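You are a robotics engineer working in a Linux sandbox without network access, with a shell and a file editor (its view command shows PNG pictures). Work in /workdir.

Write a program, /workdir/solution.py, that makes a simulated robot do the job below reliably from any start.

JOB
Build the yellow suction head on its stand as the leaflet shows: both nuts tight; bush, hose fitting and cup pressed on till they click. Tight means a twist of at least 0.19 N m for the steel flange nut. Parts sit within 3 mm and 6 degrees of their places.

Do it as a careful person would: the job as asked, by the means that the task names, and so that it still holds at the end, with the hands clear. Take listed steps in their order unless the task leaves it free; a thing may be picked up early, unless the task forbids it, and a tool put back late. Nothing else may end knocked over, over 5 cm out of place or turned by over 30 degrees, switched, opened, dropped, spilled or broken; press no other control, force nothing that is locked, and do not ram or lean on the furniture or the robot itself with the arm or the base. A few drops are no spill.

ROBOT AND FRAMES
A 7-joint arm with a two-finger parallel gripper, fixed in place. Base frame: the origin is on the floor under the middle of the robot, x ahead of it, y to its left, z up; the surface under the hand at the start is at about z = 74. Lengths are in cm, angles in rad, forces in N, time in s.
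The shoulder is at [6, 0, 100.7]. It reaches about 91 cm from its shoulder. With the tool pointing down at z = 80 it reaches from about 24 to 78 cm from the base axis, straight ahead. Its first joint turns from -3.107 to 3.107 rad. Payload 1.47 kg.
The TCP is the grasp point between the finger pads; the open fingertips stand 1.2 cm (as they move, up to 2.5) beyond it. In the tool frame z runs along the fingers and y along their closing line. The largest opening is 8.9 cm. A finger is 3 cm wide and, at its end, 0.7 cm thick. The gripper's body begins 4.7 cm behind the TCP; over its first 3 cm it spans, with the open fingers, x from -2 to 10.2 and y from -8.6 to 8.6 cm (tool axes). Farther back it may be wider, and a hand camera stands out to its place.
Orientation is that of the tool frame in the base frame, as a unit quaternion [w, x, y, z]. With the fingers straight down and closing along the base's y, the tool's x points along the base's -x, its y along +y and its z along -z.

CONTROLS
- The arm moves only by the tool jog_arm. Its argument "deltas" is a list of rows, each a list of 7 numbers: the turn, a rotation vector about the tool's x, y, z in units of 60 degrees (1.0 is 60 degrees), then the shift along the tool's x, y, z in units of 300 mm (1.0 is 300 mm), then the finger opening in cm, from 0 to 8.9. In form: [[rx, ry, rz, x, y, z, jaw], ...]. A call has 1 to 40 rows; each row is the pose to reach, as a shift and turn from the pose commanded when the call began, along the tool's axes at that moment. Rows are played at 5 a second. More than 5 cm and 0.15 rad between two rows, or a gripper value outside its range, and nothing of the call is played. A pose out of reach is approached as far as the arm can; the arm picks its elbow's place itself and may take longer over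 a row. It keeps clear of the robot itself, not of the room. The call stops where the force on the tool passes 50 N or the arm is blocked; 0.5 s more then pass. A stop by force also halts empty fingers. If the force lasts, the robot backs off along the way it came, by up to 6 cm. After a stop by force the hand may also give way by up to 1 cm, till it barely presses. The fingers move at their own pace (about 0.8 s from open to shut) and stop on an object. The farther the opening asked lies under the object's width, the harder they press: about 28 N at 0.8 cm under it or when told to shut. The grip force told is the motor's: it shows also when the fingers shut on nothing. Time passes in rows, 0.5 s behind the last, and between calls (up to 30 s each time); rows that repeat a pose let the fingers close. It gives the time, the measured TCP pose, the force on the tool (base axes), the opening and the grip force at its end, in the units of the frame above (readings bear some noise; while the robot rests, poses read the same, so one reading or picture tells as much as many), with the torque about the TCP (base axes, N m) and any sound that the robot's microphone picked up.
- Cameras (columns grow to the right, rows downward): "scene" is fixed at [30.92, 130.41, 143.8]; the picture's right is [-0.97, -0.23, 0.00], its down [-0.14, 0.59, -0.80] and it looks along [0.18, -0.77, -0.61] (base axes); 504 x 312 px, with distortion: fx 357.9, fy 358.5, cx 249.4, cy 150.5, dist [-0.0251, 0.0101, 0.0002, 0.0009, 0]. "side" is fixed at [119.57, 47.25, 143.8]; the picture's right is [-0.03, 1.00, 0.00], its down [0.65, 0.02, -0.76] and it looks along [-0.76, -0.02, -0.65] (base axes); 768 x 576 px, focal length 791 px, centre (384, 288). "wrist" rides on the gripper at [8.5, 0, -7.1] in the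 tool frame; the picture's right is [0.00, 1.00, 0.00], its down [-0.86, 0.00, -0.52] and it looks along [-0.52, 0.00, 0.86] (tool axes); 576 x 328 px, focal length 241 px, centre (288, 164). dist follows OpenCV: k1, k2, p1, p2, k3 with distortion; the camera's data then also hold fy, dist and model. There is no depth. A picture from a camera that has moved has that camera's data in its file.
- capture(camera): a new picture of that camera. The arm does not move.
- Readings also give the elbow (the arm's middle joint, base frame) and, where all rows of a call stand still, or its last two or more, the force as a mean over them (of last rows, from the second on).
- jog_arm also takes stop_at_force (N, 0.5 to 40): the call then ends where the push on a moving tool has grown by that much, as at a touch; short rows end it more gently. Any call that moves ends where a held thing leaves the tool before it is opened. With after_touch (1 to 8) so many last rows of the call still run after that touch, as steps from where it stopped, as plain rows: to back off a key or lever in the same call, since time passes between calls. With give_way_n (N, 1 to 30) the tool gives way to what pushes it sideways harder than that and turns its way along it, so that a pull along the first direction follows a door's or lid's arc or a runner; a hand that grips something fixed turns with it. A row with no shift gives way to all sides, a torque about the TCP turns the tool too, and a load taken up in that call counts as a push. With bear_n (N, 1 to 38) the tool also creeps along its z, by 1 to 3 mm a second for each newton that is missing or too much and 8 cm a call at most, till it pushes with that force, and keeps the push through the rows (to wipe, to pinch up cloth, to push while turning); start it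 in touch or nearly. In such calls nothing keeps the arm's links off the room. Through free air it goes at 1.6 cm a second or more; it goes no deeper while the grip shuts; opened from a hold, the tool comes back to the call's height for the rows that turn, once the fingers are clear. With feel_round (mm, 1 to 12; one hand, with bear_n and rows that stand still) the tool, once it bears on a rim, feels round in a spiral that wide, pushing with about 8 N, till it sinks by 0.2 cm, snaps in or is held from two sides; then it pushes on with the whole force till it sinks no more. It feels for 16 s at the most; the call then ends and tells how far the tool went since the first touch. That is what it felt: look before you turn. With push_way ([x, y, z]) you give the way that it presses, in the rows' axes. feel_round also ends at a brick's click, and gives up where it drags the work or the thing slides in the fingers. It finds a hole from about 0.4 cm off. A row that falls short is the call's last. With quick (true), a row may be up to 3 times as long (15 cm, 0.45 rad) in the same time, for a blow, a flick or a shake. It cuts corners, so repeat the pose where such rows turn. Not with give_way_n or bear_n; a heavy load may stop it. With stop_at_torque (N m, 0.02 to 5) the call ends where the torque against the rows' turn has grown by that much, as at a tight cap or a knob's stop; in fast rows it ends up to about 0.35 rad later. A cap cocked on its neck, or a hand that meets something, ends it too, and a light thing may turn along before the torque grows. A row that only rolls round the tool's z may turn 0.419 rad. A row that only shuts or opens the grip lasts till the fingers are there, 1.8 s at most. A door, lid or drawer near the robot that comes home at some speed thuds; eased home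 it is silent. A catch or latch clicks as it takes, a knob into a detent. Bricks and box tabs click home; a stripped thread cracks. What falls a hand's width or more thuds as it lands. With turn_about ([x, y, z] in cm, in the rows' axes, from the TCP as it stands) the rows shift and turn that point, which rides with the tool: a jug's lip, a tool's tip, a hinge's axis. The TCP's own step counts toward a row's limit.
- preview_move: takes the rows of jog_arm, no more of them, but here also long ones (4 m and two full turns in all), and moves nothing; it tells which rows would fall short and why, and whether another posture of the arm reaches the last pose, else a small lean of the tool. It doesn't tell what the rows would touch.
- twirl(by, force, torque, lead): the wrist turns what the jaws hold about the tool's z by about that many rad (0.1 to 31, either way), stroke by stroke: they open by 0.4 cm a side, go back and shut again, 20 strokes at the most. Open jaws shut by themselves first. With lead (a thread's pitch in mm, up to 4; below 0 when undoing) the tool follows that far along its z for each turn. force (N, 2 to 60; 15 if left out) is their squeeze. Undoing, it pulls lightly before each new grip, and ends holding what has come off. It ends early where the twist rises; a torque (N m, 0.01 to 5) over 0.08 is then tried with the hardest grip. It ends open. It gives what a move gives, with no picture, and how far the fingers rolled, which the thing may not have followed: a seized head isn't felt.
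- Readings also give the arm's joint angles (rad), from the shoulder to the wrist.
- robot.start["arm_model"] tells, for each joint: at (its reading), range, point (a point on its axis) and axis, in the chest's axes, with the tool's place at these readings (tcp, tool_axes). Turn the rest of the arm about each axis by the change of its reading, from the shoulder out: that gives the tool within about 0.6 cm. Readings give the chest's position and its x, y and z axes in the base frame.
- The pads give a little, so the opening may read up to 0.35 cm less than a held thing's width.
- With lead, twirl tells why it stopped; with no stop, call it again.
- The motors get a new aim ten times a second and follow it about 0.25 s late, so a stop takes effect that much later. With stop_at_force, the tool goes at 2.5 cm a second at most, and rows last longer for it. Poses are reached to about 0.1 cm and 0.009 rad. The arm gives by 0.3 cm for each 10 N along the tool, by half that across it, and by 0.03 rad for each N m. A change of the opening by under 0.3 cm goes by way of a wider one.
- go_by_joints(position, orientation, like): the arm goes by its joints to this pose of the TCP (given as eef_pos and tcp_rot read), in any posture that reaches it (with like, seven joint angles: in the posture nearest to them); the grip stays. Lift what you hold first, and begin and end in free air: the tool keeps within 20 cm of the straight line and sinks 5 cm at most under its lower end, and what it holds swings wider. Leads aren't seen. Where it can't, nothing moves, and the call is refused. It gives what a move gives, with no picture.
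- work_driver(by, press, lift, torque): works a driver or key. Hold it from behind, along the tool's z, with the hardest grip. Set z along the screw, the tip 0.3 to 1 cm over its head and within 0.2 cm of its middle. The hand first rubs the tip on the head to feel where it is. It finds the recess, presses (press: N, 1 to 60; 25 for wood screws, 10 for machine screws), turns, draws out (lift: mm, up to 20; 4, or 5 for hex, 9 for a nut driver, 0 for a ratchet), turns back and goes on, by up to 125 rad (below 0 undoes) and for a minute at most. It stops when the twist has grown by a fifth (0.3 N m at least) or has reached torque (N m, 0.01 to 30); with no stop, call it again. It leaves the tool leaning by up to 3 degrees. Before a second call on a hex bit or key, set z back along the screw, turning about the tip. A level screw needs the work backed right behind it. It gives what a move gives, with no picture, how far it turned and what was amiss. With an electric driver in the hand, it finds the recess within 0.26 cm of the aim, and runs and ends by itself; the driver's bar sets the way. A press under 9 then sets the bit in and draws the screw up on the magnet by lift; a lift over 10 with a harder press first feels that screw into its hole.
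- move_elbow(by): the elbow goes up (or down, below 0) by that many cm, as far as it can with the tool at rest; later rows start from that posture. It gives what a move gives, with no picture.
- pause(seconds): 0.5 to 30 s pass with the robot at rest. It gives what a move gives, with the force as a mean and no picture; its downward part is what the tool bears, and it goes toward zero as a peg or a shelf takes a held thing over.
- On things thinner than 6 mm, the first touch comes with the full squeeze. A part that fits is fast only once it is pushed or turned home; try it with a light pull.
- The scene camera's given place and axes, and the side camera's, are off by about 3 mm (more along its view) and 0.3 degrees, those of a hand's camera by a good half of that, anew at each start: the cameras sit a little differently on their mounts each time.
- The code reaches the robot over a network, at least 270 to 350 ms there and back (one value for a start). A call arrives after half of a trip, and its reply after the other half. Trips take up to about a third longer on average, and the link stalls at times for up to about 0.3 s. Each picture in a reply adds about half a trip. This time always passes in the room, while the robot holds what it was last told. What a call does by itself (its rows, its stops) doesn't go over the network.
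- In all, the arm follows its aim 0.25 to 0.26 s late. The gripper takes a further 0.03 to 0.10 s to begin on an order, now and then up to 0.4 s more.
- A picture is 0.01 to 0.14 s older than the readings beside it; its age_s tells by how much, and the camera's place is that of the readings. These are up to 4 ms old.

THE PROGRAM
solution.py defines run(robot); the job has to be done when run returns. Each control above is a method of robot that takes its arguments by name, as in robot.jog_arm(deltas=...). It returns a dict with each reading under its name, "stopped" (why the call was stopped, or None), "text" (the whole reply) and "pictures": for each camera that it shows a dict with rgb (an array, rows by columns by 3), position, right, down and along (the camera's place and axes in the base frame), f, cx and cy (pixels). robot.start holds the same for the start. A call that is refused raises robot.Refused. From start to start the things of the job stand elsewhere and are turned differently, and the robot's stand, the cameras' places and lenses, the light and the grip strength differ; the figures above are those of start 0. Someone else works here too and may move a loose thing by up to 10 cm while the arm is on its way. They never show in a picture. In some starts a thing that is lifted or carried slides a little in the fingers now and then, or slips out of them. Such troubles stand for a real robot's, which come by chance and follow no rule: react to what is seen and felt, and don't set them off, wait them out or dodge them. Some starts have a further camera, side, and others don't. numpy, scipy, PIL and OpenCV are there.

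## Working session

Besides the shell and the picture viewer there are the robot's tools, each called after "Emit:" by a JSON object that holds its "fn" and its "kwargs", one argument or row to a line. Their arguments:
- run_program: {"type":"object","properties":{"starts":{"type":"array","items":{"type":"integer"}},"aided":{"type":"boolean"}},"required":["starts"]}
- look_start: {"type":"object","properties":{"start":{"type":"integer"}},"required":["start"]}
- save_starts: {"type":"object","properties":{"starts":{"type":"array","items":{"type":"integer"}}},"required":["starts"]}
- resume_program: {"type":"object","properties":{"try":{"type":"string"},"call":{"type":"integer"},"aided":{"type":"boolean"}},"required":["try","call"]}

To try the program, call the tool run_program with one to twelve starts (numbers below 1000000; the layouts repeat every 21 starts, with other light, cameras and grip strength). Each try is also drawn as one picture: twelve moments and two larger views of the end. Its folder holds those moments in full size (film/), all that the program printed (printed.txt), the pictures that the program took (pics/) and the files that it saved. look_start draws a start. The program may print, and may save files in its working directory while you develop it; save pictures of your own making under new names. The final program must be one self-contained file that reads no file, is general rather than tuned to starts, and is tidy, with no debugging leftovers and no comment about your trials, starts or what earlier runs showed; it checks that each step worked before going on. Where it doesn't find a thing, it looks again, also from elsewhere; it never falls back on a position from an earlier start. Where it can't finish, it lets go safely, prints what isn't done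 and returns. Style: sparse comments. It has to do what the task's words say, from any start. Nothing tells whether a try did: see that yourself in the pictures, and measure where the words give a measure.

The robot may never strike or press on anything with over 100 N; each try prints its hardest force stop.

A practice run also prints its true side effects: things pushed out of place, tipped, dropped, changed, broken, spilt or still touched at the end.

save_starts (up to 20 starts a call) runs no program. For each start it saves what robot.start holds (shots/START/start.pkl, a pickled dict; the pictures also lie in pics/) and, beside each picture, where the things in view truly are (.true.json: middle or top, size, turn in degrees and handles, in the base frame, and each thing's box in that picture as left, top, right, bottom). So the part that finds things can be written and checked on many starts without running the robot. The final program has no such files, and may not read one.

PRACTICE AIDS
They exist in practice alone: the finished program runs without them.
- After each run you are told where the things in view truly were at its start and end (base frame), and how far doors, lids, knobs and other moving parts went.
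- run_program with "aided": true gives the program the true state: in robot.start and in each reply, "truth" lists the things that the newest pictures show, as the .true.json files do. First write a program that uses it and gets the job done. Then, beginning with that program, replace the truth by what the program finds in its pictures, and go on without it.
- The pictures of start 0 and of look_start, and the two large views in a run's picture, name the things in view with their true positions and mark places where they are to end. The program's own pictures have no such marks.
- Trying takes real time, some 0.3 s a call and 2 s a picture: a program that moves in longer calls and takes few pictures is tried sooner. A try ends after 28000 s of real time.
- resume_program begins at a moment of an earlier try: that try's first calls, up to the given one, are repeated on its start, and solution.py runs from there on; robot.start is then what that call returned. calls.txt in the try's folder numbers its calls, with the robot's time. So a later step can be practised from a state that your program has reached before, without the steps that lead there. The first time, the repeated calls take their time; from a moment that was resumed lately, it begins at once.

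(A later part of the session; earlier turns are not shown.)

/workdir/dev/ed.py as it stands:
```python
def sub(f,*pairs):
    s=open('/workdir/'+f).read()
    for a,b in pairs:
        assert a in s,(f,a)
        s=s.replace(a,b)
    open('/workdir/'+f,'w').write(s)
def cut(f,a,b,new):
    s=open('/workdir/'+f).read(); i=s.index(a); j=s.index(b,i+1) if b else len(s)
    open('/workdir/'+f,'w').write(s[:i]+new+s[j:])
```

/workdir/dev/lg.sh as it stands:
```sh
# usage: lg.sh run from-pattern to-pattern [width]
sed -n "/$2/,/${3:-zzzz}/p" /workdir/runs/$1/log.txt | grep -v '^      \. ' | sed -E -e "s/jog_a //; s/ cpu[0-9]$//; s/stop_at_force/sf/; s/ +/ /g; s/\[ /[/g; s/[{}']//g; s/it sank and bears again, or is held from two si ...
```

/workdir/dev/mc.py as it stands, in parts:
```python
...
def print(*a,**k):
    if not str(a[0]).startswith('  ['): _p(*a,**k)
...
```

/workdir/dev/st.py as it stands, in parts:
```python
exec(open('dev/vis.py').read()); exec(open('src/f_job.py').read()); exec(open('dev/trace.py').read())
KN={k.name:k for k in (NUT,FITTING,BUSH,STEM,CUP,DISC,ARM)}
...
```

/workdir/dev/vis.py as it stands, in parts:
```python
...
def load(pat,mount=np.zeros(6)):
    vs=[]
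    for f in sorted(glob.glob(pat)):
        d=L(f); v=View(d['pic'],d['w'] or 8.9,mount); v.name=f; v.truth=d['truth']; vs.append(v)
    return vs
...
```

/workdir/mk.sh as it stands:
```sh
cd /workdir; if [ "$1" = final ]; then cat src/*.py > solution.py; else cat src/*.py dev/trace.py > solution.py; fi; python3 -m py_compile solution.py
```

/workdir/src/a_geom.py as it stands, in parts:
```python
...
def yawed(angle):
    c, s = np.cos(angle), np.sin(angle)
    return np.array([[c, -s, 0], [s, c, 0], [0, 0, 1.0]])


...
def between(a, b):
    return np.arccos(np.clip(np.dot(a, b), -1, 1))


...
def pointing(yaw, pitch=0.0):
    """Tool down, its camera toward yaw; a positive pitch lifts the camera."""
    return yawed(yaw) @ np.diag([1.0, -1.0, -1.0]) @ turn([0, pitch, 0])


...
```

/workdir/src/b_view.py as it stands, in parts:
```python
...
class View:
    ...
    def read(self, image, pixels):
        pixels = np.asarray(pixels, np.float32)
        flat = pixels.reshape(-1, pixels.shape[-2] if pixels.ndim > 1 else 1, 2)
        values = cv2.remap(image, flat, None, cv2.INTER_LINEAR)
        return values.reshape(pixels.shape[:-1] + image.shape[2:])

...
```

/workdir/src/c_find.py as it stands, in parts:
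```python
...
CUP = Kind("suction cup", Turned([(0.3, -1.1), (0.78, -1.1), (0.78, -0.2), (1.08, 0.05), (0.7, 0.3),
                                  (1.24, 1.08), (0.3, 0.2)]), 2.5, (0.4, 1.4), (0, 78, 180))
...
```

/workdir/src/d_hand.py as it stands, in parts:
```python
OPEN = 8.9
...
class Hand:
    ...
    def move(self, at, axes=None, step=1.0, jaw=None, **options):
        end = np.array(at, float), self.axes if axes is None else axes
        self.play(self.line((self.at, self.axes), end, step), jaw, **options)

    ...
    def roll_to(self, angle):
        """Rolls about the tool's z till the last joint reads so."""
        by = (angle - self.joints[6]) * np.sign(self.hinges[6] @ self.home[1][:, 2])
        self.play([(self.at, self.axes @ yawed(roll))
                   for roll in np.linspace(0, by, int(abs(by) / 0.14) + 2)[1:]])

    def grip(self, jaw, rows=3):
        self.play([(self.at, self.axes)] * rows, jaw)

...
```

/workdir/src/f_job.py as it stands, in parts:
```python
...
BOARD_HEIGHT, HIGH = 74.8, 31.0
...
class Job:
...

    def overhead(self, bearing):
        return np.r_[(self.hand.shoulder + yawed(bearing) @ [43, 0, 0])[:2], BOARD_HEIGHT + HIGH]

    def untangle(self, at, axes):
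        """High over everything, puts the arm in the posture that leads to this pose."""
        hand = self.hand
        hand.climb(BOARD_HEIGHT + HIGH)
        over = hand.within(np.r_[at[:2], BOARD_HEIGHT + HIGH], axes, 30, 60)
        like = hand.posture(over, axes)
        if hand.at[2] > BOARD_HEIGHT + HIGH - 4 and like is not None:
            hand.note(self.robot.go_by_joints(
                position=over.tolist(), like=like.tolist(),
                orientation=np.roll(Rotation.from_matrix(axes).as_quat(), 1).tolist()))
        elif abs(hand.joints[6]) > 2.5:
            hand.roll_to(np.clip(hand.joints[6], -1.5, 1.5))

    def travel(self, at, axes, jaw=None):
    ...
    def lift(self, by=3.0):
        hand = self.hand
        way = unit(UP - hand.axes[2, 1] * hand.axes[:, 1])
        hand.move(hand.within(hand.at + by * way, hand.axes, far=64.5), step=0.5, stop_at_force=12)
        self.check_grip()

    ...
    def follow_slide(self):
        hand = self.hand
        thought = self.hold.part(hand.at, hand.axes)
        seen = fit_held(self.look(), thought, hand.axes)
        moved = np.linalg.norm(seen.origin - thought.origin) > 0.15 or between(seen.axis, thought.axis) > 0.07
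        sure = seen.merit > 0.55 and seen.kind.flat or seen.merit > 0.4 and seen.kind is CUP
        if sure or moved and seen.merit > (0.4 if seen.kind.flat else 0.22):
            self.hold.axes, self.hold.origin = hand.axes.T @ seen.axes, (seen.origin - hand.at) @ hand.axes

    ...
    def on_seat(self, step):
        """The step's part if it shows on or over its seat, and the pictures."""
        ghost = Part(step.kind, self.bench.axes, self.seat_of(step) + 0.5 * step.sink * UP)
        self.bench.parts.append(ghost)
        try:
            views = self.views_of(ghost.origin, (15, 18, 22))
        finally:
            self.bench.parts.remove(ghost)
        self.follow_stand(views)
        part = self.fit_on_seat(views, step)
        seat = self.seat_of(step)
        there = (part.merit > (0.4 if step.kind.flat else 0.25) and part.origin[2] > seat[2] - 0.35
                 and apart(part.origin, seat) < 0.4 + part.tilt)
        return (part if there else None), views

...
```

View /tmp/a.png

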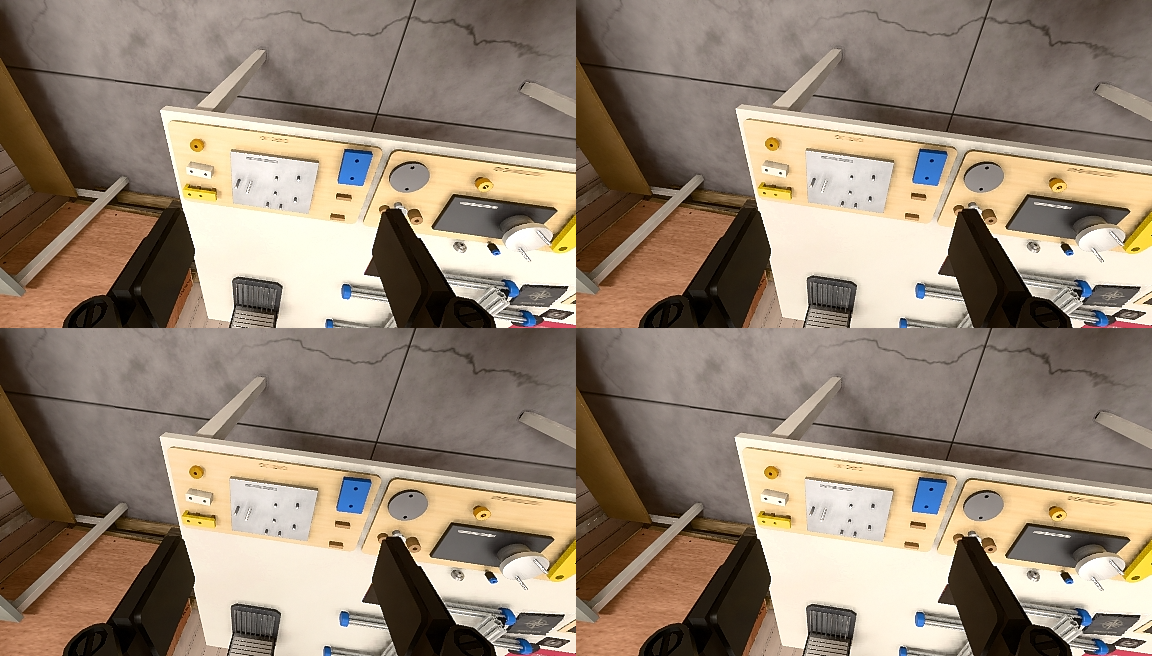

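```bash
cd /workdir && python3 - <<'E'
import pickle,numpy as np,glob
np.set_printoptions(precision=2,suppress=True,linewidth=160)
for s in range(40):
    st=pickle.load(open(f'/workdir/shots/{s}/start.pkl','rb')); print(s,np.array(st['eef_pos']),np.array(st['tcp_rot']),np.array(st['joint angles']))
E
head -5 runs/027_start216/calls.txt | cut -c1-300;  sed -n "/touch_base/,/flange disc: done/p" runs/027_start214/log.txt | grep -v '^      \. ' | sed -E -e "s/jog_a //; s/ cpu[0-9]$//; s/stop_at_force/sf/; s/ +/ /g; s/\[ /[/g; s/[{}']//g; s/it sank and bears again, or is held from two sides/sank/" | cut -c1-170
```

```text
0 [ 39.27  36.18 104.83] [0. 0. 1. 0.] [ 0.82  0.04  0.01  1.76  0.    1.34 -2.31]
1 [ 41.94   8.22 105.66] [0. 0. 1. 0.] [ 1.49 -0.75 -0.9   2.12 -0.56  1.55 -2.38]
2 [ 40.69  17.82 104.67] [0. 0. 1. 0.] [ 1.25 -0.4  -0.65  2.12 -0.24  1.35 -2.45]
3 [ 17.05  45.2  102.62] [0. 0. 1. 0.] [ 1.33 -0.04 -0.    1.92  0.    1.26 -1.81]
4 [43.36  4.   99.65] [0. 0. 1. 0.] [ 1.45 -0.82 -1.02  2.24 -0.68  1.45 -2.43]
5 [ 23.46  40.52 104.37] [ 0. -0.  1.  0.] [ 1.14 -0.13  0.02  1.96  0.    1.31 -1.98]
6 [ 23.12  46.22 102.34] [ 0. -0.  1.  0.] [ 1.18  0.05  0.04  1.82 -0.    1.27 -1.93]
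7 [ 44.64   4.11 101.67] [0. 0. 1. 0.] [ 1.47 -0.76 -1.03  2.16 -0.64  1.46 -2.47]
8 [ 15.45  40.86 107.79] [0. 0. 1. 0.] [ 1.34 -0.2   0.    1.94  0.    1.41 -1.8 ]
9 [ 44.22  22.3  103.02] [0. 0. 1. 0.] [ 0.64 -0.12 -0.1   2.   -0.01  1.27 -2.6 ]
10 [  7.34  40.74 102.7 ] [0. 0. 1. 0.] [ 1.54 -0.24 -0.    2.12  0.    1.26 -1.6 ]
11 [ 41.73  20.06 104.24] [0. 0. 1. 0.] [ 1.13 -0.28 -0.55  2.07 -0.15  1.32 -2.5 ]
12 [ 43.82   8.15 104.27] [0. 0. 1. 0.] [ 1.52 -0.7  -0.97  2.1  -0.56  1.49 -2.42]
13 [ 39.05   3.23 107.89] [0. 0. 1. 0.] [ 1.31 -0.84 -0.77  2.15 -0.55  1.66 -2.46]
14 [ 42.57  15.08 103.75] [0. 0. 1. 0.] [ 1.52 -0.52 -0.91  2.11 -0.41  1.39 -2.39]
15 [ 39.97  14.52 104.36] [0. 0. 1. 0.] [ 1.25 -0.51 -0.68  2.18 -0.32  1.38 -2.44]
16 [ 31.64  41.69 109.73] [0. 0. 1. 0.] [ 0.99  0.04  0.03  1.61 -0.    1.48 -2.12]
17 [ 42.74  24.67 102.51] [0. 0. 1. 0.] [ 0.59 -0.12  0.    2.    0.    1.26 -2.55]
18 [ 11.5   41.93 108.85] [0. 0. 1. 0.] [ 1.43 -0.19  0.01  1.89  0.    1.44 -1.7 ]
19 [ 39.21  12.28 106.27] [0. 0. 1. 0.] [ 1.4  -0.66 -0.76  2.15 -0.44  1.5  -2.36]
20 [ 14.91  39.18 105.23] [0. 0. 1. 0.] [ 1.34 -0.26  0.01  2.07  0.    1.33 -1.8 ]
21 [ 37.81  31.81 109.52] [0. 0. 1. 0.] [ 0.78 -0.09  0.01  1.78  0.    1.46 -2.36]
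22 [ 38.39  -7.78 108.38] [0. 0. 1. 0.] [-0.6  -0.52  0.27  2.17  0.13  1.48  2.77]
23 [ 16.64  44.03 104.55] [0. 0. 1. 0.] [ 1.29 -0.09  0.04  1.92  0.    1.32 -1.81]
24 [31.25 32.6  99.81] [0. 0. 1. 0.] [ 0.9  -0.21  0.01  2.17  0.    1.18 -2.23]
25 [ 19.85  30.18 107.03] [0. 0. 1. 0.] [ 1.14 -0.5   0.    2.21  0.    1.43 -2.  ]
26 [ 22.3   30.34 102.36] [0. 0. 1. 0.] [ 1.06 -0.46  0.01  2.31  0.01  1.28 -2.07]
27 [ 22.39  40.87 102.1 ] [0. 0. 1. 0.] [ 1.16 -0.13  0.03  2.02  0.    1.24 -1.96]
28 [  4.17  38.61 105.13] [0. 0. 1. 0.] [ 1.6  -0.31  0.02  2.12  0.01  1.34 -1.53]
29 [ 16.18  44.32 104.82] [0. 0. 1. 0.] [ 1.3  -0.08  0.04  1.9   0.    1.32 -1.8 ]
30 [ 43.58  29.34 108.36] [0. 0. 1. 0.] [ 0.65 -0.01  0.01  1.71  0.    1.44 -2.48]
31 [ 34.92  40.39 110.41] [0. 0. 1. 0.] [ 0.94  0.07  0.01  1.56  0.    1.51 -2.19]
32 [ 38.43  18.56 109.21] [ 0. -0.  1.  0.] [ 1.17 -0.41 -0.51  2.03 -0.2   1.48 -2.43]
33 [ 42.45  32.4  104.14] [0. 0. 1. 0.] [ 0.69  0.03  0.04  1.79 -0.    1.32 -2.41]
34 [ 43.56  30.9  102.36] [0. 0. 1. 0.] [ 0.65  0.03  0.04  1.85 -0.    1.27 -2.45]
35 [  8.69  41.71 106.5 ] [0. 0. 1. 0.] [ 1.5  -0.21  0.01  1.98  0.    1.37 -1.64]
36 [ 42.72  26.91 100.09] [0. 0. 1. 0.] [ 0.63 -0.07  0.    2.02  0.    1.19 -2.51]
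37 [ 37.56  11.1  107.93] [0. 0. 1. 0.] [ 1.21 -0.64 -0.61  2.16 -0.35  1.53 -2.44]
38 [ 46.12  26.93 102.53] [0. 0. 1. 0.] [ 0.54  0.02  0.05  1.85  0.    1.27 -2.55]
39 [ 41.74  20.   101.51] [0. 0. 1. 0.] [ 1.13 -0.27 -0.56  2.14 -0.15  1.24 -2.5 ]
1 1.4 s jog_arm
2 4.4 s jog_arm
3 4.7 s capture
4 8.2 s jog_arm
5 9.2 s jog_arm
 [30 101s] touch_base [0. 0. -0.1]
 [36 117s] inspect <disc [23.31 -7.19 0.8 ] t0 m0.74> -> [<disc [23.31 -7.17 0.78] t0 m0.78> [v13 v14 v15]]
 [36 117s] transfer <plan rho0 o[0. 0. 1.38] take lean0 tw17 8.0 put lean0 tw-18 8.0 end[0. 0. 5.8] t0>
 [45 142s] take w6.79 o[-0.01 0. 1.41] q[0.88 0.29 -0.22 2.21 0.11 0.65 -0.37]
 [47 146s] fit_held v17 <disc [-0. -0.15 10.09] t1 m0.37> d[-0.02 0. -0.01] a0.8 m0 0.29
 [55] sf: 3 at[-0.05 0.07 10.02] F[-0.6 -0.1 0.7] w6.75 row 6: touch 
 [56] bear_n: 6, feel_round: 4 at[-0.07 -0.1 9.49] F[-0.39 -1.01 5.2 ] w6.75 went: [-0.14, -0.16, -0.51] | row 4: sank 
 [57] sf: 6 at[-0.08 -0.09 9.49] F[1. 0.5 0.7] w6.75 row 5: touch 
 [60 168s] fit_held v18 <disc [0.02 -0.19 10.05] t12 m0.31> d[-0.15 0. 0.1 ] a11.6 m0 0.01
 [68] sf: 3 at[0.16 0.08 10.29] F[0.1 -0.9 -0.5] w6.75 row 3: touch 
 [69] bear_n: 6, feel_round: 4 at[0.24 0.15 9.43] F[0.84 0.14 5.24] w6.75 went: [0.05, -0.05, -0.61] | row 4: sank 
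 [70] sf: 6 at[0.24 0.15 9.43] F[-0.5 -0.6 0.3] w6.75 row 4: touch 
 [73 197s] fit_held v19 <disc [0.26 -0.05 10.28] t8 m0.35> d[-0.09 0. -0.17] a8.1 m0 0.10
 [81] sf: 3 at[0.06 0.07 9.97] F[-0.4 -0.5 1. ] w6.75 row 6: touch 
 [82] bear_n: 6, feel_round: 4 at[0.37 0.19 9.3 ] F[0.82 -0.05 5.36] w6.75 went: [0.23, -0.21, -0.62] | row 4: sank 
 [83] sf: 6 at[0.37 0.19 9.31] F[0.4 -0.7 0.6] w6.75 row 5: touch 
 [86 228s] fit_held v20 <disc [0.02 -0.17 10.37] t9 m0.32> d[-0.09 0. -0.26] a8.8 m0 0.08
 [94] sf: 3 at[-0.05 -0.07 9.85] F[0.3 0.7 1.7] w6.75 row 7: touch 
 [95] bear_n: 6, feel_round: 4 at[-0.03 -0.04 9.31] F[-0.56 0.33 5.03] w6.75 went: [0.01, -0.02, -0.53] | row 4: sank 
 [96] sf: 6 at[-0.03 -0.04 9.31] F[-0.5 0. 0. ] w6.75 row 4: touch 
 [99 252s] fit_held v21 <disc [-0.09 -0.18 10.44] t4 m0.29> d[-0.29 0. -0.27] a4.2 m0 -0.01
 [105] sf: 3 at[-0.09 0.15 9.81] F[-0.2 -0.9 0.3] w6.75 row 9: touch 
 [106] bear_n: 6, feel_round: 4 at[-0.2 -0.04 9.22] F[-1.05 -0.47 5.31] w6.75 went: [-0.21, -0.06, -0.59] | row 4: sank 
 [107] sf: 6 at[-0.19 -0.05 9.21] F[-0.1 0. -0.4] w6.75 row 4: touch 
 [110 278s] fit_held v22 <disc [-0.01 -0.5 10.4 ] t5 m0.28> d[-0.31 -0. -0.27] a5.2 m0 0.01
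 [118] sf: 3 at[0.03 -0.07 9.73] F[0.9 -0.3 1.4] w6.75 row 9: touch 
 [119] bear_n: 6, feel_round: 4 at[0.02 0.02 9.09] F[1.05 1.02 5.04] w6.75 went: [0.06, 0.04, -0.65] 
 [120] sf: 6 at[0.05 0.02 9.09] F[0.1 -0.3 0.5] w6.75 row 4: touch 
the flange disc didnt go on
 [124 317s] fit_held v23 <disc [25.06 12.82 2.12] t10 m0.28> d[-0.25 0. -0.17] a10.3 m0 0.10
 [132] sf: 2 at[25.04 13.01 1.8 ] F[-0.5 -0.3 0.9] w6.75 row 8: touch 
 [140 348s] on_seat v26 <disc [0.06 -0.01 5.26] t1 m0.44> NONE o[32.02 51.02 74.65] arm 
 [146 364s] inspect <disc [25. 13. -0.02] t0 m1.00> -> [<disc [24.88 12.98 -0.02] t0 m0.79> [v27 v28 v29]]
 [146 364s] transfer <plan rho0 o[0. 0. 1.38] take lean0 tw-2 8.0 put lean0 tw-18 8.0 end[0. 0. 5.8] t0>
 [155 387s] take w6.8 o[0.03 0. 1.42] q[0.81 0.94 -0.22 1.15 0.2 1.07 -0.06]
 [157 391s] fit_held v31 <disc [-0.09 -0.16 10.04] t1 m0.44> d[0.05 0. 0.03] a0.6 m0 0.43
 [165] sf: 3 at[-0.05 -0. 10.01] F[0.4 -0.2 0.7] w6.8 row 6: touch 
 [166] bear_n: 6, feel_round: 4 at[-0. -0.01 7.23] F[0.46 -1.13 1.93] w6.8 went: [0.04, -0.07, -2.79] | row 4: sank 
 [174 426s] on_seat v34 <disc [-0.09 0.07 5.82] t0 m0.55> off[-0.09 0.07 0.02] o[32.02 51.02 74.65] arm 
flange disc: done
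```

```bash
cd /workdir && grep -H "fit_held v[0-9]* <\(disc\| arm\)" runs/0{16,17,18,19,20,21,24,26,27}_*/log.txt | python3 -c "
import sys,re
for l in sys.stdin:
    m=float(re.search(r' m(\d\.\d+)',l)[1]); m0=float(re.search(r'm0 (\S+)',l)[1])
    if m<0.45: print(re.sub(r'/log.txt:.*fit_held','',l.strip())[5:150])
"; echo; grep -H "on_seat v[0-9]* <disc.*NONE" runs/0*/log.txt | sed -E 's/.log.txt.*on_seat//' | cut -c1-90 | awk '{k=$1; c[k]++; if(c[k]<3) print}'; echo; grep -h "on_seat v[0-9]* <disc.*off" runs/02*/log.txt | grep -o "<disc [^>]*m0\...\|off\[[^]]*\]" | paste - - | awk '{print $(NF-3), $NF}' | tr '\n' ';'
```

```text
017_start6 v16 <disc [ 0.01  0.17 10.39] t1 m0.41 e[-0.    0.04 -0.09] tt0> d[ 0.01 -0.   -0.06] a0.7 m0 0.32 cpu0
017_start8 v24 < arm [ 0.08 -0.03 10.  ] t2 m0.35 e[-0.07  0.09 -0.51] tt1> d[-0.06 -0.    0.26] a2.0 m0 0.16 cpu0
018_start6 v17 <disc [-0.04 -0.   10.21] t1 m0.39 e[ 0.02  0.06 -0.05] tt1> d[ 0.08 -0.   -0.08] a0.4 m0 0.38 cpu0
019_start14 v34 <disc [ 0.06 -0.27 10.04] t2 m0.41 e[-0.16 -0.07 -0.26] tt1> d[-0.19  0.    0.16] a1.5 m0 0.25 cpu0
019_start29 v17 <disc [ 0.09 -0.01 10.13] t0 m0.41 e[ 0.01  0.03 -0.03] tt0> d[-0.    0.   -0.03] a0.2 m0 0.41 cpu0
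020_start3 v17 <disc [ 0.02  0.08 10.33] t1 m0.38 e[0.1  0.09 0.05] tt0> d[ 0.05  0.   -0.1 ] a0.6 m0 0.33 cpu0
020_start9 v17 <disc [ 0.07 -0.16  9.97] t1 m0.42 e[-0.06 -0.1  -0.26] tt1> d[-0.15 -0.    0.16] a1.8 m0 0.36 cpu0
021_start10 v34 <disc [ 0.09 -0.12  9.97] t1 m0.37 e[ 0.01 -0.01 -0.15] tt1> d[-0.   -0.   -0.02] a1.4 m0 0.39 cpu0
024_start23 v34 <disc [-0.07 -0.12 10.4 ] t1 m0.44 e[ 0.07  0.03 -0.05] tt1> d[ 0.03 -0.   -0.02] a1.3 m0 0.45 cpu0
026_start115 v17 <disc [-0.25  0.08 10.29] t1 m0.28> d[-0.06 -0.   -0.13] a0.6 m0 -0.00 cpu0
027_start212 v17 <disc [ 0.03 -0.03 10.09] t1 m0.37> d[ 0.02 -0.   -0.01] a1.1 m0 0.40 cpu0
027_start214 v17 <disc [-0.   -0.15 10.09] t1 m0.37> d[-0.02  0.   -0.01] a0.8 m0 0.29 cpu0
027_start214 v18 <disc [ 0.02 -0.19 10.05] t12 m0.31> d[-0.15  0.    0.1 ] a11.6 m0 0.01 cpu0
027_start214 v19 <disc [ 0.26 -0.05 10.28] t8 m0.35> d[-0.09  0.   -0.17] a8.1 m0 0.10 cpu0
027_start214 v20 <disc [ 0.02 -0.17 10.37] t9 m0.32> d[-0.09  0.   -0.26] a8.8 m0 0.08 cpu0
027_start214 v21 <disc [-0.09 -0.18 10.44] t4 m0.29> d[-0.29  0.   -0.27] a4.2 m0 -0.01 cpu0
027_start214 v22 <disc [-0.01 -0.5  10.4 ] t5 m0.28> d[-0.31 -0.   -0.27] a5.2 m0 0.01 cpu0
027_start214 v23 <disc [25.06 12.82  2.12] t10 m0.28> d[-0.25  0.   -0.17] a10.3 m0 0.10 cpu0
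027_start214 v31 <disc [-0.09 -0.16 10.04] t1 m0.44> d[0.05 0.   0.03] a0.6 m0 0.43 cpu0
027_start219 v17 <disc [0.06 0.06 9.98] t1 m0.32> d[-0.04  0.   -0.08] a0.9 m0 0.30 cpu0

runs/019_start14 v19 <disc [-0.01  0.05  5.21] t2 m0.39> NONE o[46.2  43.96 74.7 ] arm  cp
runs/021_start10 v19 <disc [-0.01  0.04  5.61] t5 m0.25> NONE o[42.83 47.35 74.67] arm  cp
runs/021_start11 v19 <disc [ 0.05 -0.02  5.24] t1 m0.42> NONE o[35.72 54.5  74.68] arm  cp
runs/021_start17 v19 <disc [ 0.06 -0.02  5.27] t1 m0.46> NONE o[42.75 47.34 74.67] arm  cp
runs/021_start2 v19 <disc [0.09 0.03 5.42] t5 m0.33> NONE o[39.06 50.93 74.63] arm  cpu1
runs/024_start23 v19 <disc [0.09 0.02 5.26] t1 m0.42> NONE o[39.21 50.87 74.76] arm  cpu1
runs/024_start7 v19 <disc [-0.06 -0.04  5.27] t2 m0.43> NONE o[32.08 50.82 74.65] arm  cpu
runs/027_start210 v19 <disc [0.02 0.06 5.38] t2 m0.34> NONE o[46.17 43.79 74.69] arm  cpu1
runs/027_start214 v26 <disc [ 0.06 -0.01  5.26] t1 m0.44> NONE o[32.02 51.02 74.65] arm  c
runs/027_start215 v19 <disc [-0.02  0.07  5.42] t3 m0.37> NONE o[42.73 40.41 74.68] arm  c

off[-0.09 ];m0.56 0.01];off[-0.02 ];m0.54 -0.01];m0.56 -0.02];m0.56 0.03];off[ -0.01];off[ 0.02];0.06 ];m0.53 0.03];off[ 0.01];m0.55 0.02];off[-0.08 ];m0.56 0.03];m0.51 -0.01];m0.52 0.01];m0.55 0.04];m0.56 0.05];m0.52 0.03];m0.55 -0.01];m0.54 0.03];m0.58 0.02];off[ -0.01];m0.57 -0.03];m0.55 0.02];m0.53 -0.01];m0.56 -0.01];m0.52 0.04];m0.55 0.01];off[-0.01 ];off[ 0.04];
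```

```bash
cd /workdir && python3 - <<'E'
exec(open('dev/ed.py').read())
sub('src/f_job.py',('''        hand = self.hand
        hand.move(np.r_[hand.at[:2], max(hand.at[2], BOARD_HEIGHT + HIGH)], step=3)
        hand.move(self.overhead(bearing), pointing(bearing, 0.44), step=3, jaw=OPEN)
''','''        hand = self.hand
        at = np.r_[(hand.shoulder + yawed(bearing) @ [43, 0, 0])[:2], BOARD_HEIGHT + HIGH]
        hand.move(np.r_[hand.at[:2], max(hand.at[2], at[2])], step=3)
        hand.unwind()
        hand.move(at, pointing(bearing, 0.44), step=3, jaw=OPEN)
        if hand.stopped:
            self.untangle(at, pointing(bearing, 0.44))
'''),('''    def overhead(self, bearing):
        return np.r_[(self.hand.shoulder + yawed(bearing) @ [43, 0, 0])[:2], BOARD_HEIGHT + HIGH]

''',''),
('''        elif abs(hand.joints[6]) > 2.5:
            hand.roll_to(np.clip(hand.joints[6], -1.5, 1.5))
''','''        else:
            hand.unwind()
'''),
('''        moved = np.linalg.norm(seen.origin - thought.origin) > 0.15 or between(seen.axis, thought.axis) > 0.07
        sure = seen.merit > 0.55 and seen.kind.flat or seen.merit > 0.4 and seen.kind is CUP
        if sure or moved and seen.merit > (0.4 if seen.kind.flat else 0.22):
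''','''        if between(seen.axis, thought.axis) > 0.07:
            needed = 0.22
        elif np.linalg.norm(seen.origin - thought.origin) > 0.15:
            needed = 0.4 if seen.kind.flat else 0.22
        else:
            needed = 0.55 if seen.kind.flat else 0.4 if seen.kind is CUP else np.inf
        if seen.merit > needed:
'''),
("part.origin[2] > seat[2] - 0.35","part.origin[2] > seat[2] - 0.25"))
sub('src/d_hand.py',('''    def grip(self, jaw''','''    def unwind(self):
        if abs(self.joints[6]) > 2.0:
            self.roll_to(1.5 * np.sign(self.joints[6]))

    def grip(self, jaw'''))
E
sh mk.sh; for s in 211 213; do grep -A4 -B3 "looking for the suction cup" runs/027_start$s/log.txt | cut -c1-200;  grep -m1 take_stock runs/027_start$s/log.txt | grep -o "< cup[^>]*>"; done
```

```text
  [324 1087s] inspect < cup [10.55 -3.41  2.17] t76 m0.19> -> [ [v84 v85 v86]] cpu1
     rec [(' cup', 0.11, 82)]
  [330 1106s] inspect < cup [-6.04 -3.61  1.03] t88 m0.18> -> [ [v87 v88 v89]] cpu1
looking for the suction cup
  [350 1142s] take_stock <disc [-0.07 -0.1   5.82] t0 m0.00> < arm [0.03 0.08 6.79] t0 m0.42> < nut [ 0.   -2.52  7.54] t1 m0.00> < nut [-0.01  2.5   7.52] t0 m0.00> <ting [6.8  0.03 7.37] t0 m0.00> <
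     rec [(' cup', 0.42, 0)]
  [356 1169s] inspect < cup [-7.85 12.77  0.26] t2 m0.51> -> [< cup [-7.81 12.8   0.3 ] t0 m0.42> [v100 v101 v102]] cpu1
  [356 1169s] transfer <plan rho8 o[-0.12  0.    2.76] take lean8 tw5 4.1 put lean8 tw-7 4.1 end[11.53 -0.02 10.42] t0> cpu0
< cup [-1.37 12.51  0.23] t2 m0.51>
  [312 1047s] inspect < cup [11.05 -3.36  2.09] t76 m0.19> -> [ [v81 v82 v83]] cpu1
     rec [(' cup', 0.14, 76)]
  [318 1062s] inspect < cup [  8.12 -12.14   0.99] t79 m0.18> -> [ [v84 v85 v86]] cpu1
looking for the suction cup
  [339 1108s] take_stock <disc [-0.05  0.02  5.77] t1 m0.00> < arm [0.05 0.05 6.8 ] t0 m0.42> < nut [-0.01 -2.52  7.5 ] t1 m0.00> < nut [0.05 2.52 7.48] t1 m0.00> <ting [ 6.84 -0.    7.34] t0 m0.00> <
     rec [(' cup', 0.53, 3)]
  [345 1132s] inspect < cup [ 3.29 -7.65  1.21] t3 m0.57> -> [< cup [ 3.24 -7.65  1.1 ] t0 m0.52> [v97 v98 v99]] cpu1
  [345 1132s] transfer <plan rho0 o[0.   0.   2.77] take lean0 tw2 4.1 put lean0 tw-5 4.1 end[11.55 -0.06 10.42] t0> cpu0
< cup [ 8.82 -9.    1.12] t1 m0.58>
```

Emit:
{"fn": "run_program", "kwargs": {
  "starts": [216,22,222,223,224,225,226,227,228,229,230]
}}

```text
start 216: the program ran to its end; ended at 1333 s after 406 calls; force stops 0; side effects: none; picture: runs/028_start216/film.png
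truly, at the start (base frame, cm): flange disc middle [47.0, 25.8, 75.2], turned -35.0 degrees; suction arm middle [25.4, 54.1, 76.1], turned 45.0 degrees; cup stem middle [56.8, 37.1, 76.9], turned 121.0 degrees; steel flange nut middle [46.2, 50.5, 75.1], turned 138.0 degrees; steel flange nut middle [53.8, 46.6, 74.7], turned -177.0 degrees; guide bush middle [37.3, 33.7, 75.8], turned 120.0 degrees; hose fitting middle [40.9, 52.4, 76.2], turned -54.0 degrees; suction cup middle [51.7, 31.6, 75.9], turned -28.0 degrees; riser block middle [53.9, 18.1, 75.4], turned -43.0 degrees; jig plate middle [68.8, 12.2, 77.1], turned -45.0 degrees; card jig board middle [68.6, 11.3, 75.1], turned -45.0 degrees; brass clamp nut middle [74.1, -2.9, 75.5], turned -45.0 degrees; end stop middle [78.1, 1.1, 75.8], turned -50.0 degrees; toe clamp middle [82.8, 4.9, 75.9], turned -45.0 degrees
truly, at the end (base frame, cm): flange disc middle [35.7, 47.3, 80.2], turned -46.0 degrees; suction arm middle [39.0, 44.1, 81.1], turned -45.0 degrees; cup stem middle [43.9, 39.3, 82.7], turned 135.0 degrees; steel flange nut middle [37.4, 49.1, 82.3], turned 160.0 degrees; steel flange nut middle [33.9, 45.6, 82.3], turned -163.0 degrees; guide bush middle [43.8, 39.3, 81.7], turned -152.0 degrees; hose fitting middle [40.5, 42.6, 82.1], turned -52.0 degrees; suction cup middle [43.9, 39.3, 85.2], turned -59.0 degrees; flange stand middle [38.8, 44.2, 78.7], turned -45.0 degrees; suction head board middle [38.2, 41.7, 75.5], turned -45.0 degrees; grey spacer middle [60.4, 51.0, 74.8], turned -45.0 degrees; riser block middle [53.9, 18.1, 75.4], turned -43.0 degrees; metal card middle [65.5, 50.2, 74.3], turned -45.0 degrees; grey spacer middle [64.5, 55.2, 74.8], turned -45.0 degrees
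273 looking for the guide bush

start 22: the program ran to its end; ended at 1457 s after 458 calls; force stops 0; side effects: none; picture: runs/028_start22/film.png
truly, at the start (base frame, cm): flange disc middle [57.6, 22.3, 75.2], turned -35.0 degrees; suction arm middle [36.0, 50.6, 76.1], turned 45.0 degrees; cup stem middle [65.1, 31.4, 76.9], turned -96.0 degrees; steel flange nut middle [47.3, 31.2, 75.5], turned -4.0 degrees; steel flange nut middle [60.0, 44.1, 74.7], turned 116.0 degrees; guide bush middle [73.6, 34.5, 75.0], turned -81.0 degrees; hose fitting middle [62.1, 35.2, 76.2], turned -9.0 degrees; suction cup middle [54.1, 53.7, 75.1], turned -2.0 degrees
truly, at the end (base frame, cm): flange disc middle [46.3, 43.8, 80.2], turned -45.0 degrees; suction arm middle [49.6, 40.5, 81.1], turned -45.0 degrees; cup stem middle [54.4, 35.7, 82.7], turned -89.0 degrees; steel flange nut middle [44.5, 42.0, 82.3], turned -61.0 degrees; steel flange nut middle [48.0, 45.6, 82.3], turned 93.0 degrees; guide bush middle [54.4, 35.7, 81.7], turned -84.0 degrees; hose fitting middle [51.1, 39.0, 82.1], turned -15.0 degrees; suction cup middle [54.4, 35.7, 85.2], turned -18.0 degrees; flange stand middle [49.4, 40.6, 78.7], turned -45.0 degrees; suction head board middle [48.8, 38.2, 75.5], turned -45.0 degrees; grey spacer middle [71.0, 47.5, 74.8], turned -45.0 degrees; riser block middle [64.5, 14.6, 75.4], turned -43.0 degrees; metal card middle [76.2, 46.7, 74.3], turned -45.0 degrees; metal card middle [76.2, 46.6, 74.0], turned -45.0 degrees; grey spacer middle [75.1, 51.7, 74.8], turned -45.0 degrees
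237 the guide bush has left the fingers
244 looking for the guide bush
329 the guide bush has left the fingers
336 looking for the guide bush

start 222: the program ran to its end; ended at 1482 s after 406 calls; force stops 0; side effects: none; picture: runs/028_start222/film.png
truly, at the start (base frame, cm): flange disc middle [40.9, 27.7, 75.2], turned 92.0 degrees; suction arm middle [21.8, 57.6, 76.1], turned 45.0 degrees; cup stem middle [30.0, 42.2, 76.9], turned 94.0 degrees; steel flange nut middle [21.3, 44.8, 75.5], turned -114.0 degrees; steel flange nut middle [44.5, 54.1, 74.7], turned 134.0 degrees; guide bush middle [47.8, 36.8, 75.8], turned 111.0 degrees; hose fitting middle [39.3, 58.5, 74.8], turned -25.0 degrees; suction cup middle [54.6, 39.2, 75.9], turned -80.0 degrees; suction head leaflet middle [5.2, 73.8, 85.1], turned -41.0 degrees
truly, at the end (base frame, cm): flange disc middle [32.0, 50.9, 80.2], turned 135.0 degrees; suction arm middle [35.4, 47.6, 81.1], turned -46.0 degrees; cup stem middle [40.2, 42.7, 82.7], turned 76.0 degrees; steel flange nut middle [30.4, 49.2, 82.3], turned -148.0 degrees; steel flange nut middle [33.9, 52.7, 82.3], turned 113.0 degrees; guide bush middle [40.1, 42.7, 81.7], turned 125.0 degrees; hose fitting middle [36.9, 46.0, 82.1], turned -15.0 degrees; suction cup middle [40.2, 42.7, 85.2], turned -77.0 degrees; flange stand middle [35.3, 47.7, 78.7], turned -45.0 degrees; suction head board middle [34.7, 45.3, 75.5], turned -45.0 degrees; grey spacer middle [56.8, 54.5, 74.8], turned -45.0 degrees; riser block middle [50.3, 21.7, 75.4], turned -43.0 degrees; metal card middle [62.0, 53.8, 74.3], turned -45.0 degrees; metal card middle [62.1, 53.8, 74.2], turned -45.0 degrees; metal card middle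 [62.1, 53.7, 74.0], turned -45.0 degrees; grey spacer middle [61.0, 58.7, 74.8], turned -45.0 degrees
203 the flange nut isn't home
231 looking for the hose fitting

start 223: the program ran to its end; ended at 1284 s after 397 calls; force stops 0; side effects: none; picture: runs/028_start223/film.png
truly, at the start (base frame, cm): flange disc middle [47.0, 32.9, 75.2], turned -35.0 degrees; suction arm middle [25.4, 61.2, 76.1], turned 45.0 degrees; cup stem middle [49.6, 45.7, 76.9], turned 132.0 degrees; steel flange nut middle [24.0, 49.0, 75.5], turned 58.0 degrees; steel flange nut middle [33.4, 46.2, 75.5], turned -127.0 degrees; guide bush middle [46.1, 57.2, 75.1], turned 133.0 degrees; hose fitting middle [39.0, 36.5, 76.2], turned 172.0 degrees; suction cup middle [56.9, 42.7, 75.9], turned 164.0 degrees; flange stand middle [38.8, 51.3, 78.7], turned -45.0 degrees; suction head board middle [38.2, 48.8, 75.5], turned -45.0 degrees; riser block middle [53.9, 25.2, 75.4], turned -43.0 degrees
truly, at the end (base frame, cm): flange disc middle [35.6, 54.4, 80.2], turned -45.0 degrees; suction arm middle [39.0, 51.1, 81.1], turned -45.0 degrees; cup stem middle [43.8, 46.3, 82.7], turned 155.0 degrees; steel flange nut middle [37.4, 56.2, 82.3], turned 20.0 degrees; steel flange nut middle [33.9, 52.7, 82.3], turned 160.0 degrees; guide bush middle [43.8, 46.3, 81.7], turned -170.0 degrees; hose fitting middle [40.5, 49.6, 82.1], turned 177.0 degrees; suction cup middle [43.8, 46.3, 85.2], turned 168.0 degrees; flange stand middle [38.8, 51.3, 78.7], turned -45.0 degrees; suction head board middle [38.2, 48.8, 75.5], turned -45.0 degrees; grey spacer middle [60.4, 58.1, 74.8], turned -45.0 degrees; riser block middle [53.9, 25.2, 75.4], turned -43.0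 degrees; metal card middle [65.5, 57.3, 74.3], turned -45.0 degrees; metal card middle [65.6, 57.2, 74.0], turned -45.0 degrees; grey spacer middle [64.5, 62.3, 74.8], turned -45.0 degrees

start 224: the program ran to its end; ended at 1430 s after 502 calls; force stops 0; side effects: none; picture: runs/028_start224/film.png
truly, at the start (base frame, cm): flange disc middle [57.6, 22.3, 75.2], turned -35.0 degrees; suction arm middle [36.0, 50.6, 76.1], turned 45.0 degrees; cup stem middle [36.5, 35.4, 76.1], turned -121.0 degrees; steel flange nut middle [37.6, 39.8, 75.5], turned -45.0 degrees; steel flange nut middle [59.8, 42.3, 75.0], turned -68.0 degrees; guide bush middle [64.0, 38.9, 75.0], turned -180.0 degrees; hose fitting middle [56.5, 47.0, 75.4], turned 1.0 degrees; suction cup middle [49.7, 29.1, 75.9], turned 160.0 degrees; riser block middle [64.5, 14.6, 75.4], turned -43.0 degrees
truly, at the end (base frame, cm): flange disc middle [46.2, 43.9, 80.2], turned -46.0 degrees; suction arm middle [49.5, 40.5, 81.1], turned -46.0 degrees; cup stem middle [54.2, 35.6, 82.7], turned -134.0 degrees; steel flange nut middle [44.5, 42.1, 82.3], turned -85.0 degrees; steel flange nut middle [48.0, 45.6, 82.3], turned -24.0 degrees; guide bush middle [54.2, 35.6, 81.7], turned -169.0 degrees; hose fitting middle [51.0, 39.0, 82.1], turned 5.0 degrees; suction cup middle [54.2, 35.6, 85.2], turned -174.0 degrees; flange stand middle [49.4, 40.7, 78.7], turned -45.0 degrees; suction head board middle [48.8, 38.2, 75.5], turned -45.0 degrees; grey spacer middle [71.0, 47.5, 74.8], turned -45.0 degrees; riser block middle [64.5, 14.6, 75.4], turned -43.0 degrees; metal card middle [76.2, 46.7, 74.3], turned -45.0 degrees; grey spacer middle [75.1, 51.7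, 74.8], turned -45.0 degrees
393 the suction cup didn't go on
436 looking for the suction cup

start 225: the program ran to its end; ended at 1254 s after 383 calls; force stops 0; side effects: none; picture: runs/028_start225/film.png
truly, at the start (base frame, cm): flange disc middle [54.1, -2.5, 75.2], turned -35.0 degrees; suction arm middle [32.4, 25.8, 76.1], turned 45.0 degrees; cup stem middle [61.7, 10.2, 76.9], turned 163.0 degrees; steel flange nut middle [31.2, 15.4, 75.5], turned -131.0 degrees; steel flange nut middle [60.0, 17.7, 74.7], turned 46.0 degrees; guide bush middle [46.8, 2.3, 75.8], turned -45.0 degrees; hose fitting middle [55.4, 19.8, 75.4], turned -137.0 degrees; suction cup middle [42.6, 6.5, 75.9], turned -45.0 degrees; flange stand middle [45.9, 15.9, 78.7], turned -45.0 degrees; suction head board middle [45.2, 13.5, 75.5], turned -45.0 degrees; riser block middle [61.0, -10.2, 75.4], turned -43.0 degrees
truly, at the end (base frame, cm): flange disc middle [42.7, 19.2, 80.2], turned -45.0 degrees; suction arm middle [46.0, 15.8, 81.1], turned -45.0 degrees; cup stem middle [50.8, 11.0, 82.7], turned 165.0 degrees; steel flange nut middle [40.9, 17.4, 82.3], turned -175.0 degrees; steel flange nut middle [44.4, 20.9, 82.3], turned 40.0 degrees; guide bush middle [50.8, 10.9, 81.7], turned -98.0 degrees; hose fitting middle [47.5, 14.3, 82.1], turned -123.0 degrees; suction cup middle [50.8, 11.0, 85.2], turned -20.0 degrees; flange stand middle [45.9, 15.9, 78.7], turned -45.0 degrees; suction head board middle [45.3, 13.4, 75.5], turned -45.0 degrees; grey spacer middle [67.4, 22.7, 74.8], turned -45.0 degrees; riser block middle [61.0, -10.2, 75.4], turned -43.0 degrees; metal card middle [72.6, 22.0, 74.3], turned -45.0 degrees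; grey spacer middle [71.6, 26.9, 74.8], turned -45.0 degrees
37 the flange disc isn't where it was
44 looking for the flange disc

start 226: the program ran to its end; ended at 1197 s after 357 calls; force stops 0; side effects: none; picture: runs/028_start226/film.png
truly, at the start (base frame, cm): flange disc middle [50.5, 29.4, 75.2], turned -35.0 degrees; suction arm middle [28.9, 57.6, 76.1], turned 45.0 degrees; cup stem middle [63.6, 44.4, 76.1], turned -123.0 degrees; steel flange nut middle [27.6, 45.5, 75.5], turned -132.0 degrees; steel flange nut middle [57.2, 44.8, 75.1], turned 153.0 degrees; guide bush middle [51.4, 52.3, 75.0], turned 78.0 degrees; hose fitting middle [62.7, 37.7, 76.2], turned -115.0 degrees; suction cup middle [38.7, 36.9, 75.9], turned -69.0 degrees; flange stand middle [42.3, 47.7, 78.7], turned -45.0 degrees; suction head leaflet middle [12.0, 73.7, 85.1], turned -45.0 degrees; suction head board middle [41.7, 45.3, 75.5], turned -45.0 degrees
truly, at the end (base frame, cm): flange disc middle [39.1, 50.7, 80.2], turned -43.0 degrees; suction arm middle [42.3, 47.3, 81.1], turned -46.0 degrees; cup stem middle [47.1, 42.4, 82.8], turned -103.0 degrees; steel flange nut middle [37.3, 48.9, 82.3], turned -131.0 degrees; steel flange nut middle [40.8, 52.5, 82.3], turned -103.0 degrees; guide bush middle [47.0, 42.4, 81.7], turned 81.0 degrees; hose fitting middle [43.7, 45.8, 82.1], turned -98.0 degrees; suction cup middle [47.1, 42.4, 85.2], turned -28.0 degrees; flange stand middle [42.3, 47.6, 78.7], turned -44.0 degrees; suction head board middle [41.7, 45.3, 75.5], turned -45.0 degrees; riser block middle [57.4, 21.7, 75.4], turned -43.0 degrees; metal card middle [69.1, 53.8, 74.3], turned -45.0 degrees
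144 the flange nut isn't home

start 227: the program ran to its end; ended at 1275 s after 380 calls; force stops 0; side effects: none; picture: runs/028_start227/film.png
truly, at the start (base frame, cm): flange disc middle [52.9, 24.3, 75.2], turned -43.0 degrees; suction arm middle [32.4, 54.1, 76.1], turned 45.0 degrees; cup stem middle [65.0, 34.7, 76.9], turned -76.0 degrees; steel flange nut middle [33.3, 43.6, 75.5], turned -101.0 degrees; steel flange nut middle [40.1, 36.5, 75.5], turned -108.0 degrees; guide bush middle [54.5, 51.2, 75.0], turned -130.0 degrees; hose fitting middle [65.5, 39.7, 75.4], turned 18.0 degrees; suction cup middle [60.8, 47.8, 75.1], turned 104.0 degrees; flange stand middle [45.9, 44.2, 78.7], turned -45.0 degrees; suction head board middle [45.2, 41.7, 75.5], turned -45.0 degrees; riser block middle [60.9, 18.1, 75.4], turned -43.0 degrees; grey spacer middle [67.4, 51.0, 74.8], turned -45.0 degrees; metal card middle [72.6, 50.2, 74.3], turned -45.0 degrees; metal card middle [72.7, 50.1, 74.0], turned -45.0 degrees
truly, at the end (base frame, cm): flange disc middle [42.6, 47.4, 80.2], turned -45.0 degrees; suction arm middle [46.1, 44.1, 81.1], turned -45.0 degrees; cup stem middle [50.9, 39.3, 82.7], turned -65.0 degrees; steel flange nut middle [44.5, 49.2, 82.3], turned -144.0 degrees; steel flange nut middle [40.9, 45.6, 82.3], turned -96.0 degrees; guide bush middle [50.9, 39.3, 81.7], turned 135.0 degrees; hose fitting middle [47.6, 42.6, 82.1], turned 102.0 degrees; suction cup middle [50.9, 39.3, 85.2], turned 108.0 degrees; flange stand middle [45.9, 44.2, 78.7], turned -45.0 degrees; suction head board middle [45.3, 41.8, 75.5], turned -45.0 degrees; grey spacer middle [67.4, 51.0, 74.8], turned -45.0 degrees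; riser block middle [60.9, 18.1, 75.4], turned -43.0 degrees; metal card middle [72.6, 50.2, 74.3], turned -45.0 degrees; metal card middle [72.7, 50.1, 74.0], turned -45.0 degrees; grey spacer middle [71.6, 55.2, 74.8], turned -45.0 degrees
179 looking for the flange nut

start 228: the program ran to its end; ended at 1514 s after 494 calls; force stops 0; side effects: none; picture: runs/028_start228/film.png
truly, at the start (base frame, cm): flange disc middle [48.8, 21.1, 75.2], turned -98.0 degrees; suction arm middle [28.9, 50.6, 76.1], turned 45.0 degrees; cup stem middle [57.1, 43.1, 76.1], turned -162.0 degrees; steel flange nut middle [32.0, 40.2, 75.5], turned 56.0 degrees; steel flange nut middle [44.6, 51.0, 75.1], turned -49.0 degrees; guide bush middle [64.2, 34.5, 75.0], turned -171.0 degrees; hose fitting middle [56.7, 24.2, 76.2], turned 160.0 degrees; suction cup middle [55.9, 30.5, 75.9], turned 78.0 degrees; riser block middle [57.4, 14.6, 75.4], turned -43.0 degrees; suction head board middle [41.7, 38.2, 75.5], turned -45.0 degrees; flange stand middle [42.3, 40.7, 78.7], turned -45.0 degrees
truly, at the end (base frame, cm): flange disc middle [39.1, 43.9, 80.2], turned -45.0 degrees; suction arm middle [42.4, 40.5, 81.1], turned -46.0 degrees; cup stem middle [47.2, 35.6, 82.7], turned -165.0 degrees; steel flange nut middle [37.4, 42.1, 82.3], turned 28.0 degrees; steel flange nut middle [40.9, 45.6, 82.3], turned -22.0 degrees; guide bush middle [47.2, 35.6, 81.7], turned 128.0 degrees; hose fitting middle [43.9, 39.0, 82.1], turned 161.0 degrees; suction cup middle [47.2, 35.6, 85.2], turned 161.0 degrees; flange stand middle [42.3, 40.7, 78.7], turned -45.0 degrees; suction head board middle [41.7, 38.2, 75.5], turned -45.0 degrees;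 grey spacer middle [63.9, 47.5, 74.8], turned -45.0 degrees; riser block middle [57.4, 14.6, 75.4], turned -43.0 degrees; metal card middle [69.1, 46.7, 74.3], turned -45.0 degrees; metal card middle [69.1, 46.7, 74.2], turned -45.0 degrees; metal card middle [69.1, 46.6, 74.0], turned -45.0 degrees; grey spacer middle [68.1, 51.7, 74.8], turned -45.0 degrees
273 the guide bush has left the fingers
280 looking for the guide bush

start 229: the program ran to its end; ended at 2079 s after 614 calls; force stops 0; side effects: head nut0 on the floor; picture: runs/028_start229/film.png
truly, at the start (base frame, cm): flange disc middle [50.5, 22.3, 75.2], turned -35.0 degrees; suction arm middle [28.9, 50.6, 76.1], turned 45.0 degrees; cup stem middle [59.8, 34.1, 76.9], turned 132.0 degrees; steel flange nut middle [27.1, 37.7, 75.1], turned 174.0 degrees; steel flange nut middle [34.8, 35.5, 75.5], turned -45.0 degrees; guide bush middle [43.3, 27.0, 75.8], turned -45.0 degrees; hose fitting middle [49.7, 43.9, 76.2], turned -37.0 degrees; suction cup middle [57.7, 42.1, 75.1], turned 5.0 degrees; riser block middle [57.4, 14.6, 75.4], turned -43.0 degrees; jig plate middle [72.3, 8.7, 77.1], turned -45.0 degrees; card jig board middle [72.1, 7.8, 75.1], turned -45.0 degrees; suction head board middle [41.7, 38.2, 75.5], turned -45.0 degrees; flange stand middle [42.3, 40.7, 78.7], turned -45.0 degrees; brass clamp nut middle [77.6, -6.5, 75.5], turned -45.0 degrees
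truly, at the end (base frame, cm): flange disc middle [39.2, 43.9, 80.2], turned -46.0 degrees; suction arm middle [42.5, 40.5, 81.1], turned -46.0 degrees; cup stem middle [59.8, 34.1, 76.9], turned 131.0 degrees; steel flange nut middle [4.4, 30.8, 1.1], turned 97.0 degrees; steel flange nut middle [37.4, 42.1, 82.3], turned -61.0 degrees; guide bush middle [43.3, 27.0, 75.8], turned -45.0 degrees; hose fitting middle [49.7, 43.9, 76.2], turned -37.0 degrees; suction cup middle [57.7, 42.1, 75.1], turned 5.0 degrees; flange stand middle [42.3, 40.7, 78.7], turned -45.0 degrees; suction head board middle [41.7, 38.2, 75.5], turned -45.0 degrees; suction head leaflet middle [12.0, 66.7, 85.1], turned -45.0 degrees; grey spacer middle [63.9, 47.5, 74.8], turned -45.0 degrees; engraved slate coaster middle [41.0, 78.3, 74.3], turned -34.0 degrees; bubble wrap sleeve middle [41.2, 78.8, 74.0]; grey spacer middle [68.1, 51.7, 74.8], turned -45.0 degrees; metal card middle [69.1, 46.7, 74.3], turned -45.0 degrees
157 the flange nut has left the fingers
164 looking for the flange nut
209 looking for the flange nut
264 looking for the flange nut
318 the flange nut wasn't found
343 looking for the flange nut
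387 looking for the flange nut
441 looking for the flange nut
495 the flange nut wasn't found
514 looking for the flange nut
559 looking for the flange nut
614 looking for the flange nut
ABORT

start 230: the program ran to its end; ended at 1331 s after 424 calls; force stops 0; side effects: none; picture: runs/028_start230/film.png
truly, at the start (base frame, cm): flange disc middle [43.5, 36.4, 75.2], turned -35.0 degrees; suction arm middle [21.8, 64.7, 76.1], turned 45.0 degrees; cup stem middle [37.7, 69.5, 76.1], turned -130.0 degrees; steel flange nut middle [34.3, 41.6, 75.5], turned 59.0 degrees; steel flange nut middle [55.7, 44.7, 75.5], turned -28.0 degrees; guide bush middle [49.5, 57.8, 75.0], turned -9.0 degrees; hose fitting middle [50.5, 38.6, 76.2], turned 135.0 degrees; suction cup middle [39.1, 64.1, 75.1], turned 115.0 degrees; riser block middle [50.3, 28.7, 75.4], turned -43.0 degrees; jig plate middle [65.3, 22.8, 77.1], turned -45.0 degrees; card jig board middle [65.0, 21.9, 75.1], turned -45.0 degrees; brass clamp nut middle [70.6, 7.7, 75.5], turned -45.0 degrees
truly, at the end (base frame, cm): flange disc middle [32.1, 57.9, 80.2], turned -45.0 degrees; suction arm middle [35.4, 54.6, 81.1], turned -45.0 degrees; cup stem middle [40.2, 49.8, 82.7], turned -133.0 degrees; steel flange nut middle [33.8, 59.7, 82.3], turned 40.0 degrees; steel flange nut middle [30.3, 56.2, 82.3], turned -52.0 degrees; guide bush middle [40.2, 49.8, 81.7], turned -22.0 degrees; hose fitting middle [36.9, 53.1, 82.1], turned 110.0 degrees; suction cup middle [40.2, 49.8, 85.2], turned 113.0 degrees; flange stand middle [35.2, 54.8, 78.7], turned -45.0 degrees; suction head board middle [34.6, 52.3, 75.5], turned -45.0 degrees; grey spacer middle [56.8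, 61.6, 74.8], turned -45.0 degrees; riser block middle [50.3, 28.7, 75.4], turned -43.0 degrees; metal card middle [62.0, 60.8, 74.3], turned -45.0 degrees; metal card middle [62.1, 60.9, 74.2], turned -45.0 degrees; metal card middle [62.1, 60.7, 74.0], turned -45.0 degrees; grey spacer middle [61.0, 65.8, 74.8], turned -45.0 degrees
```

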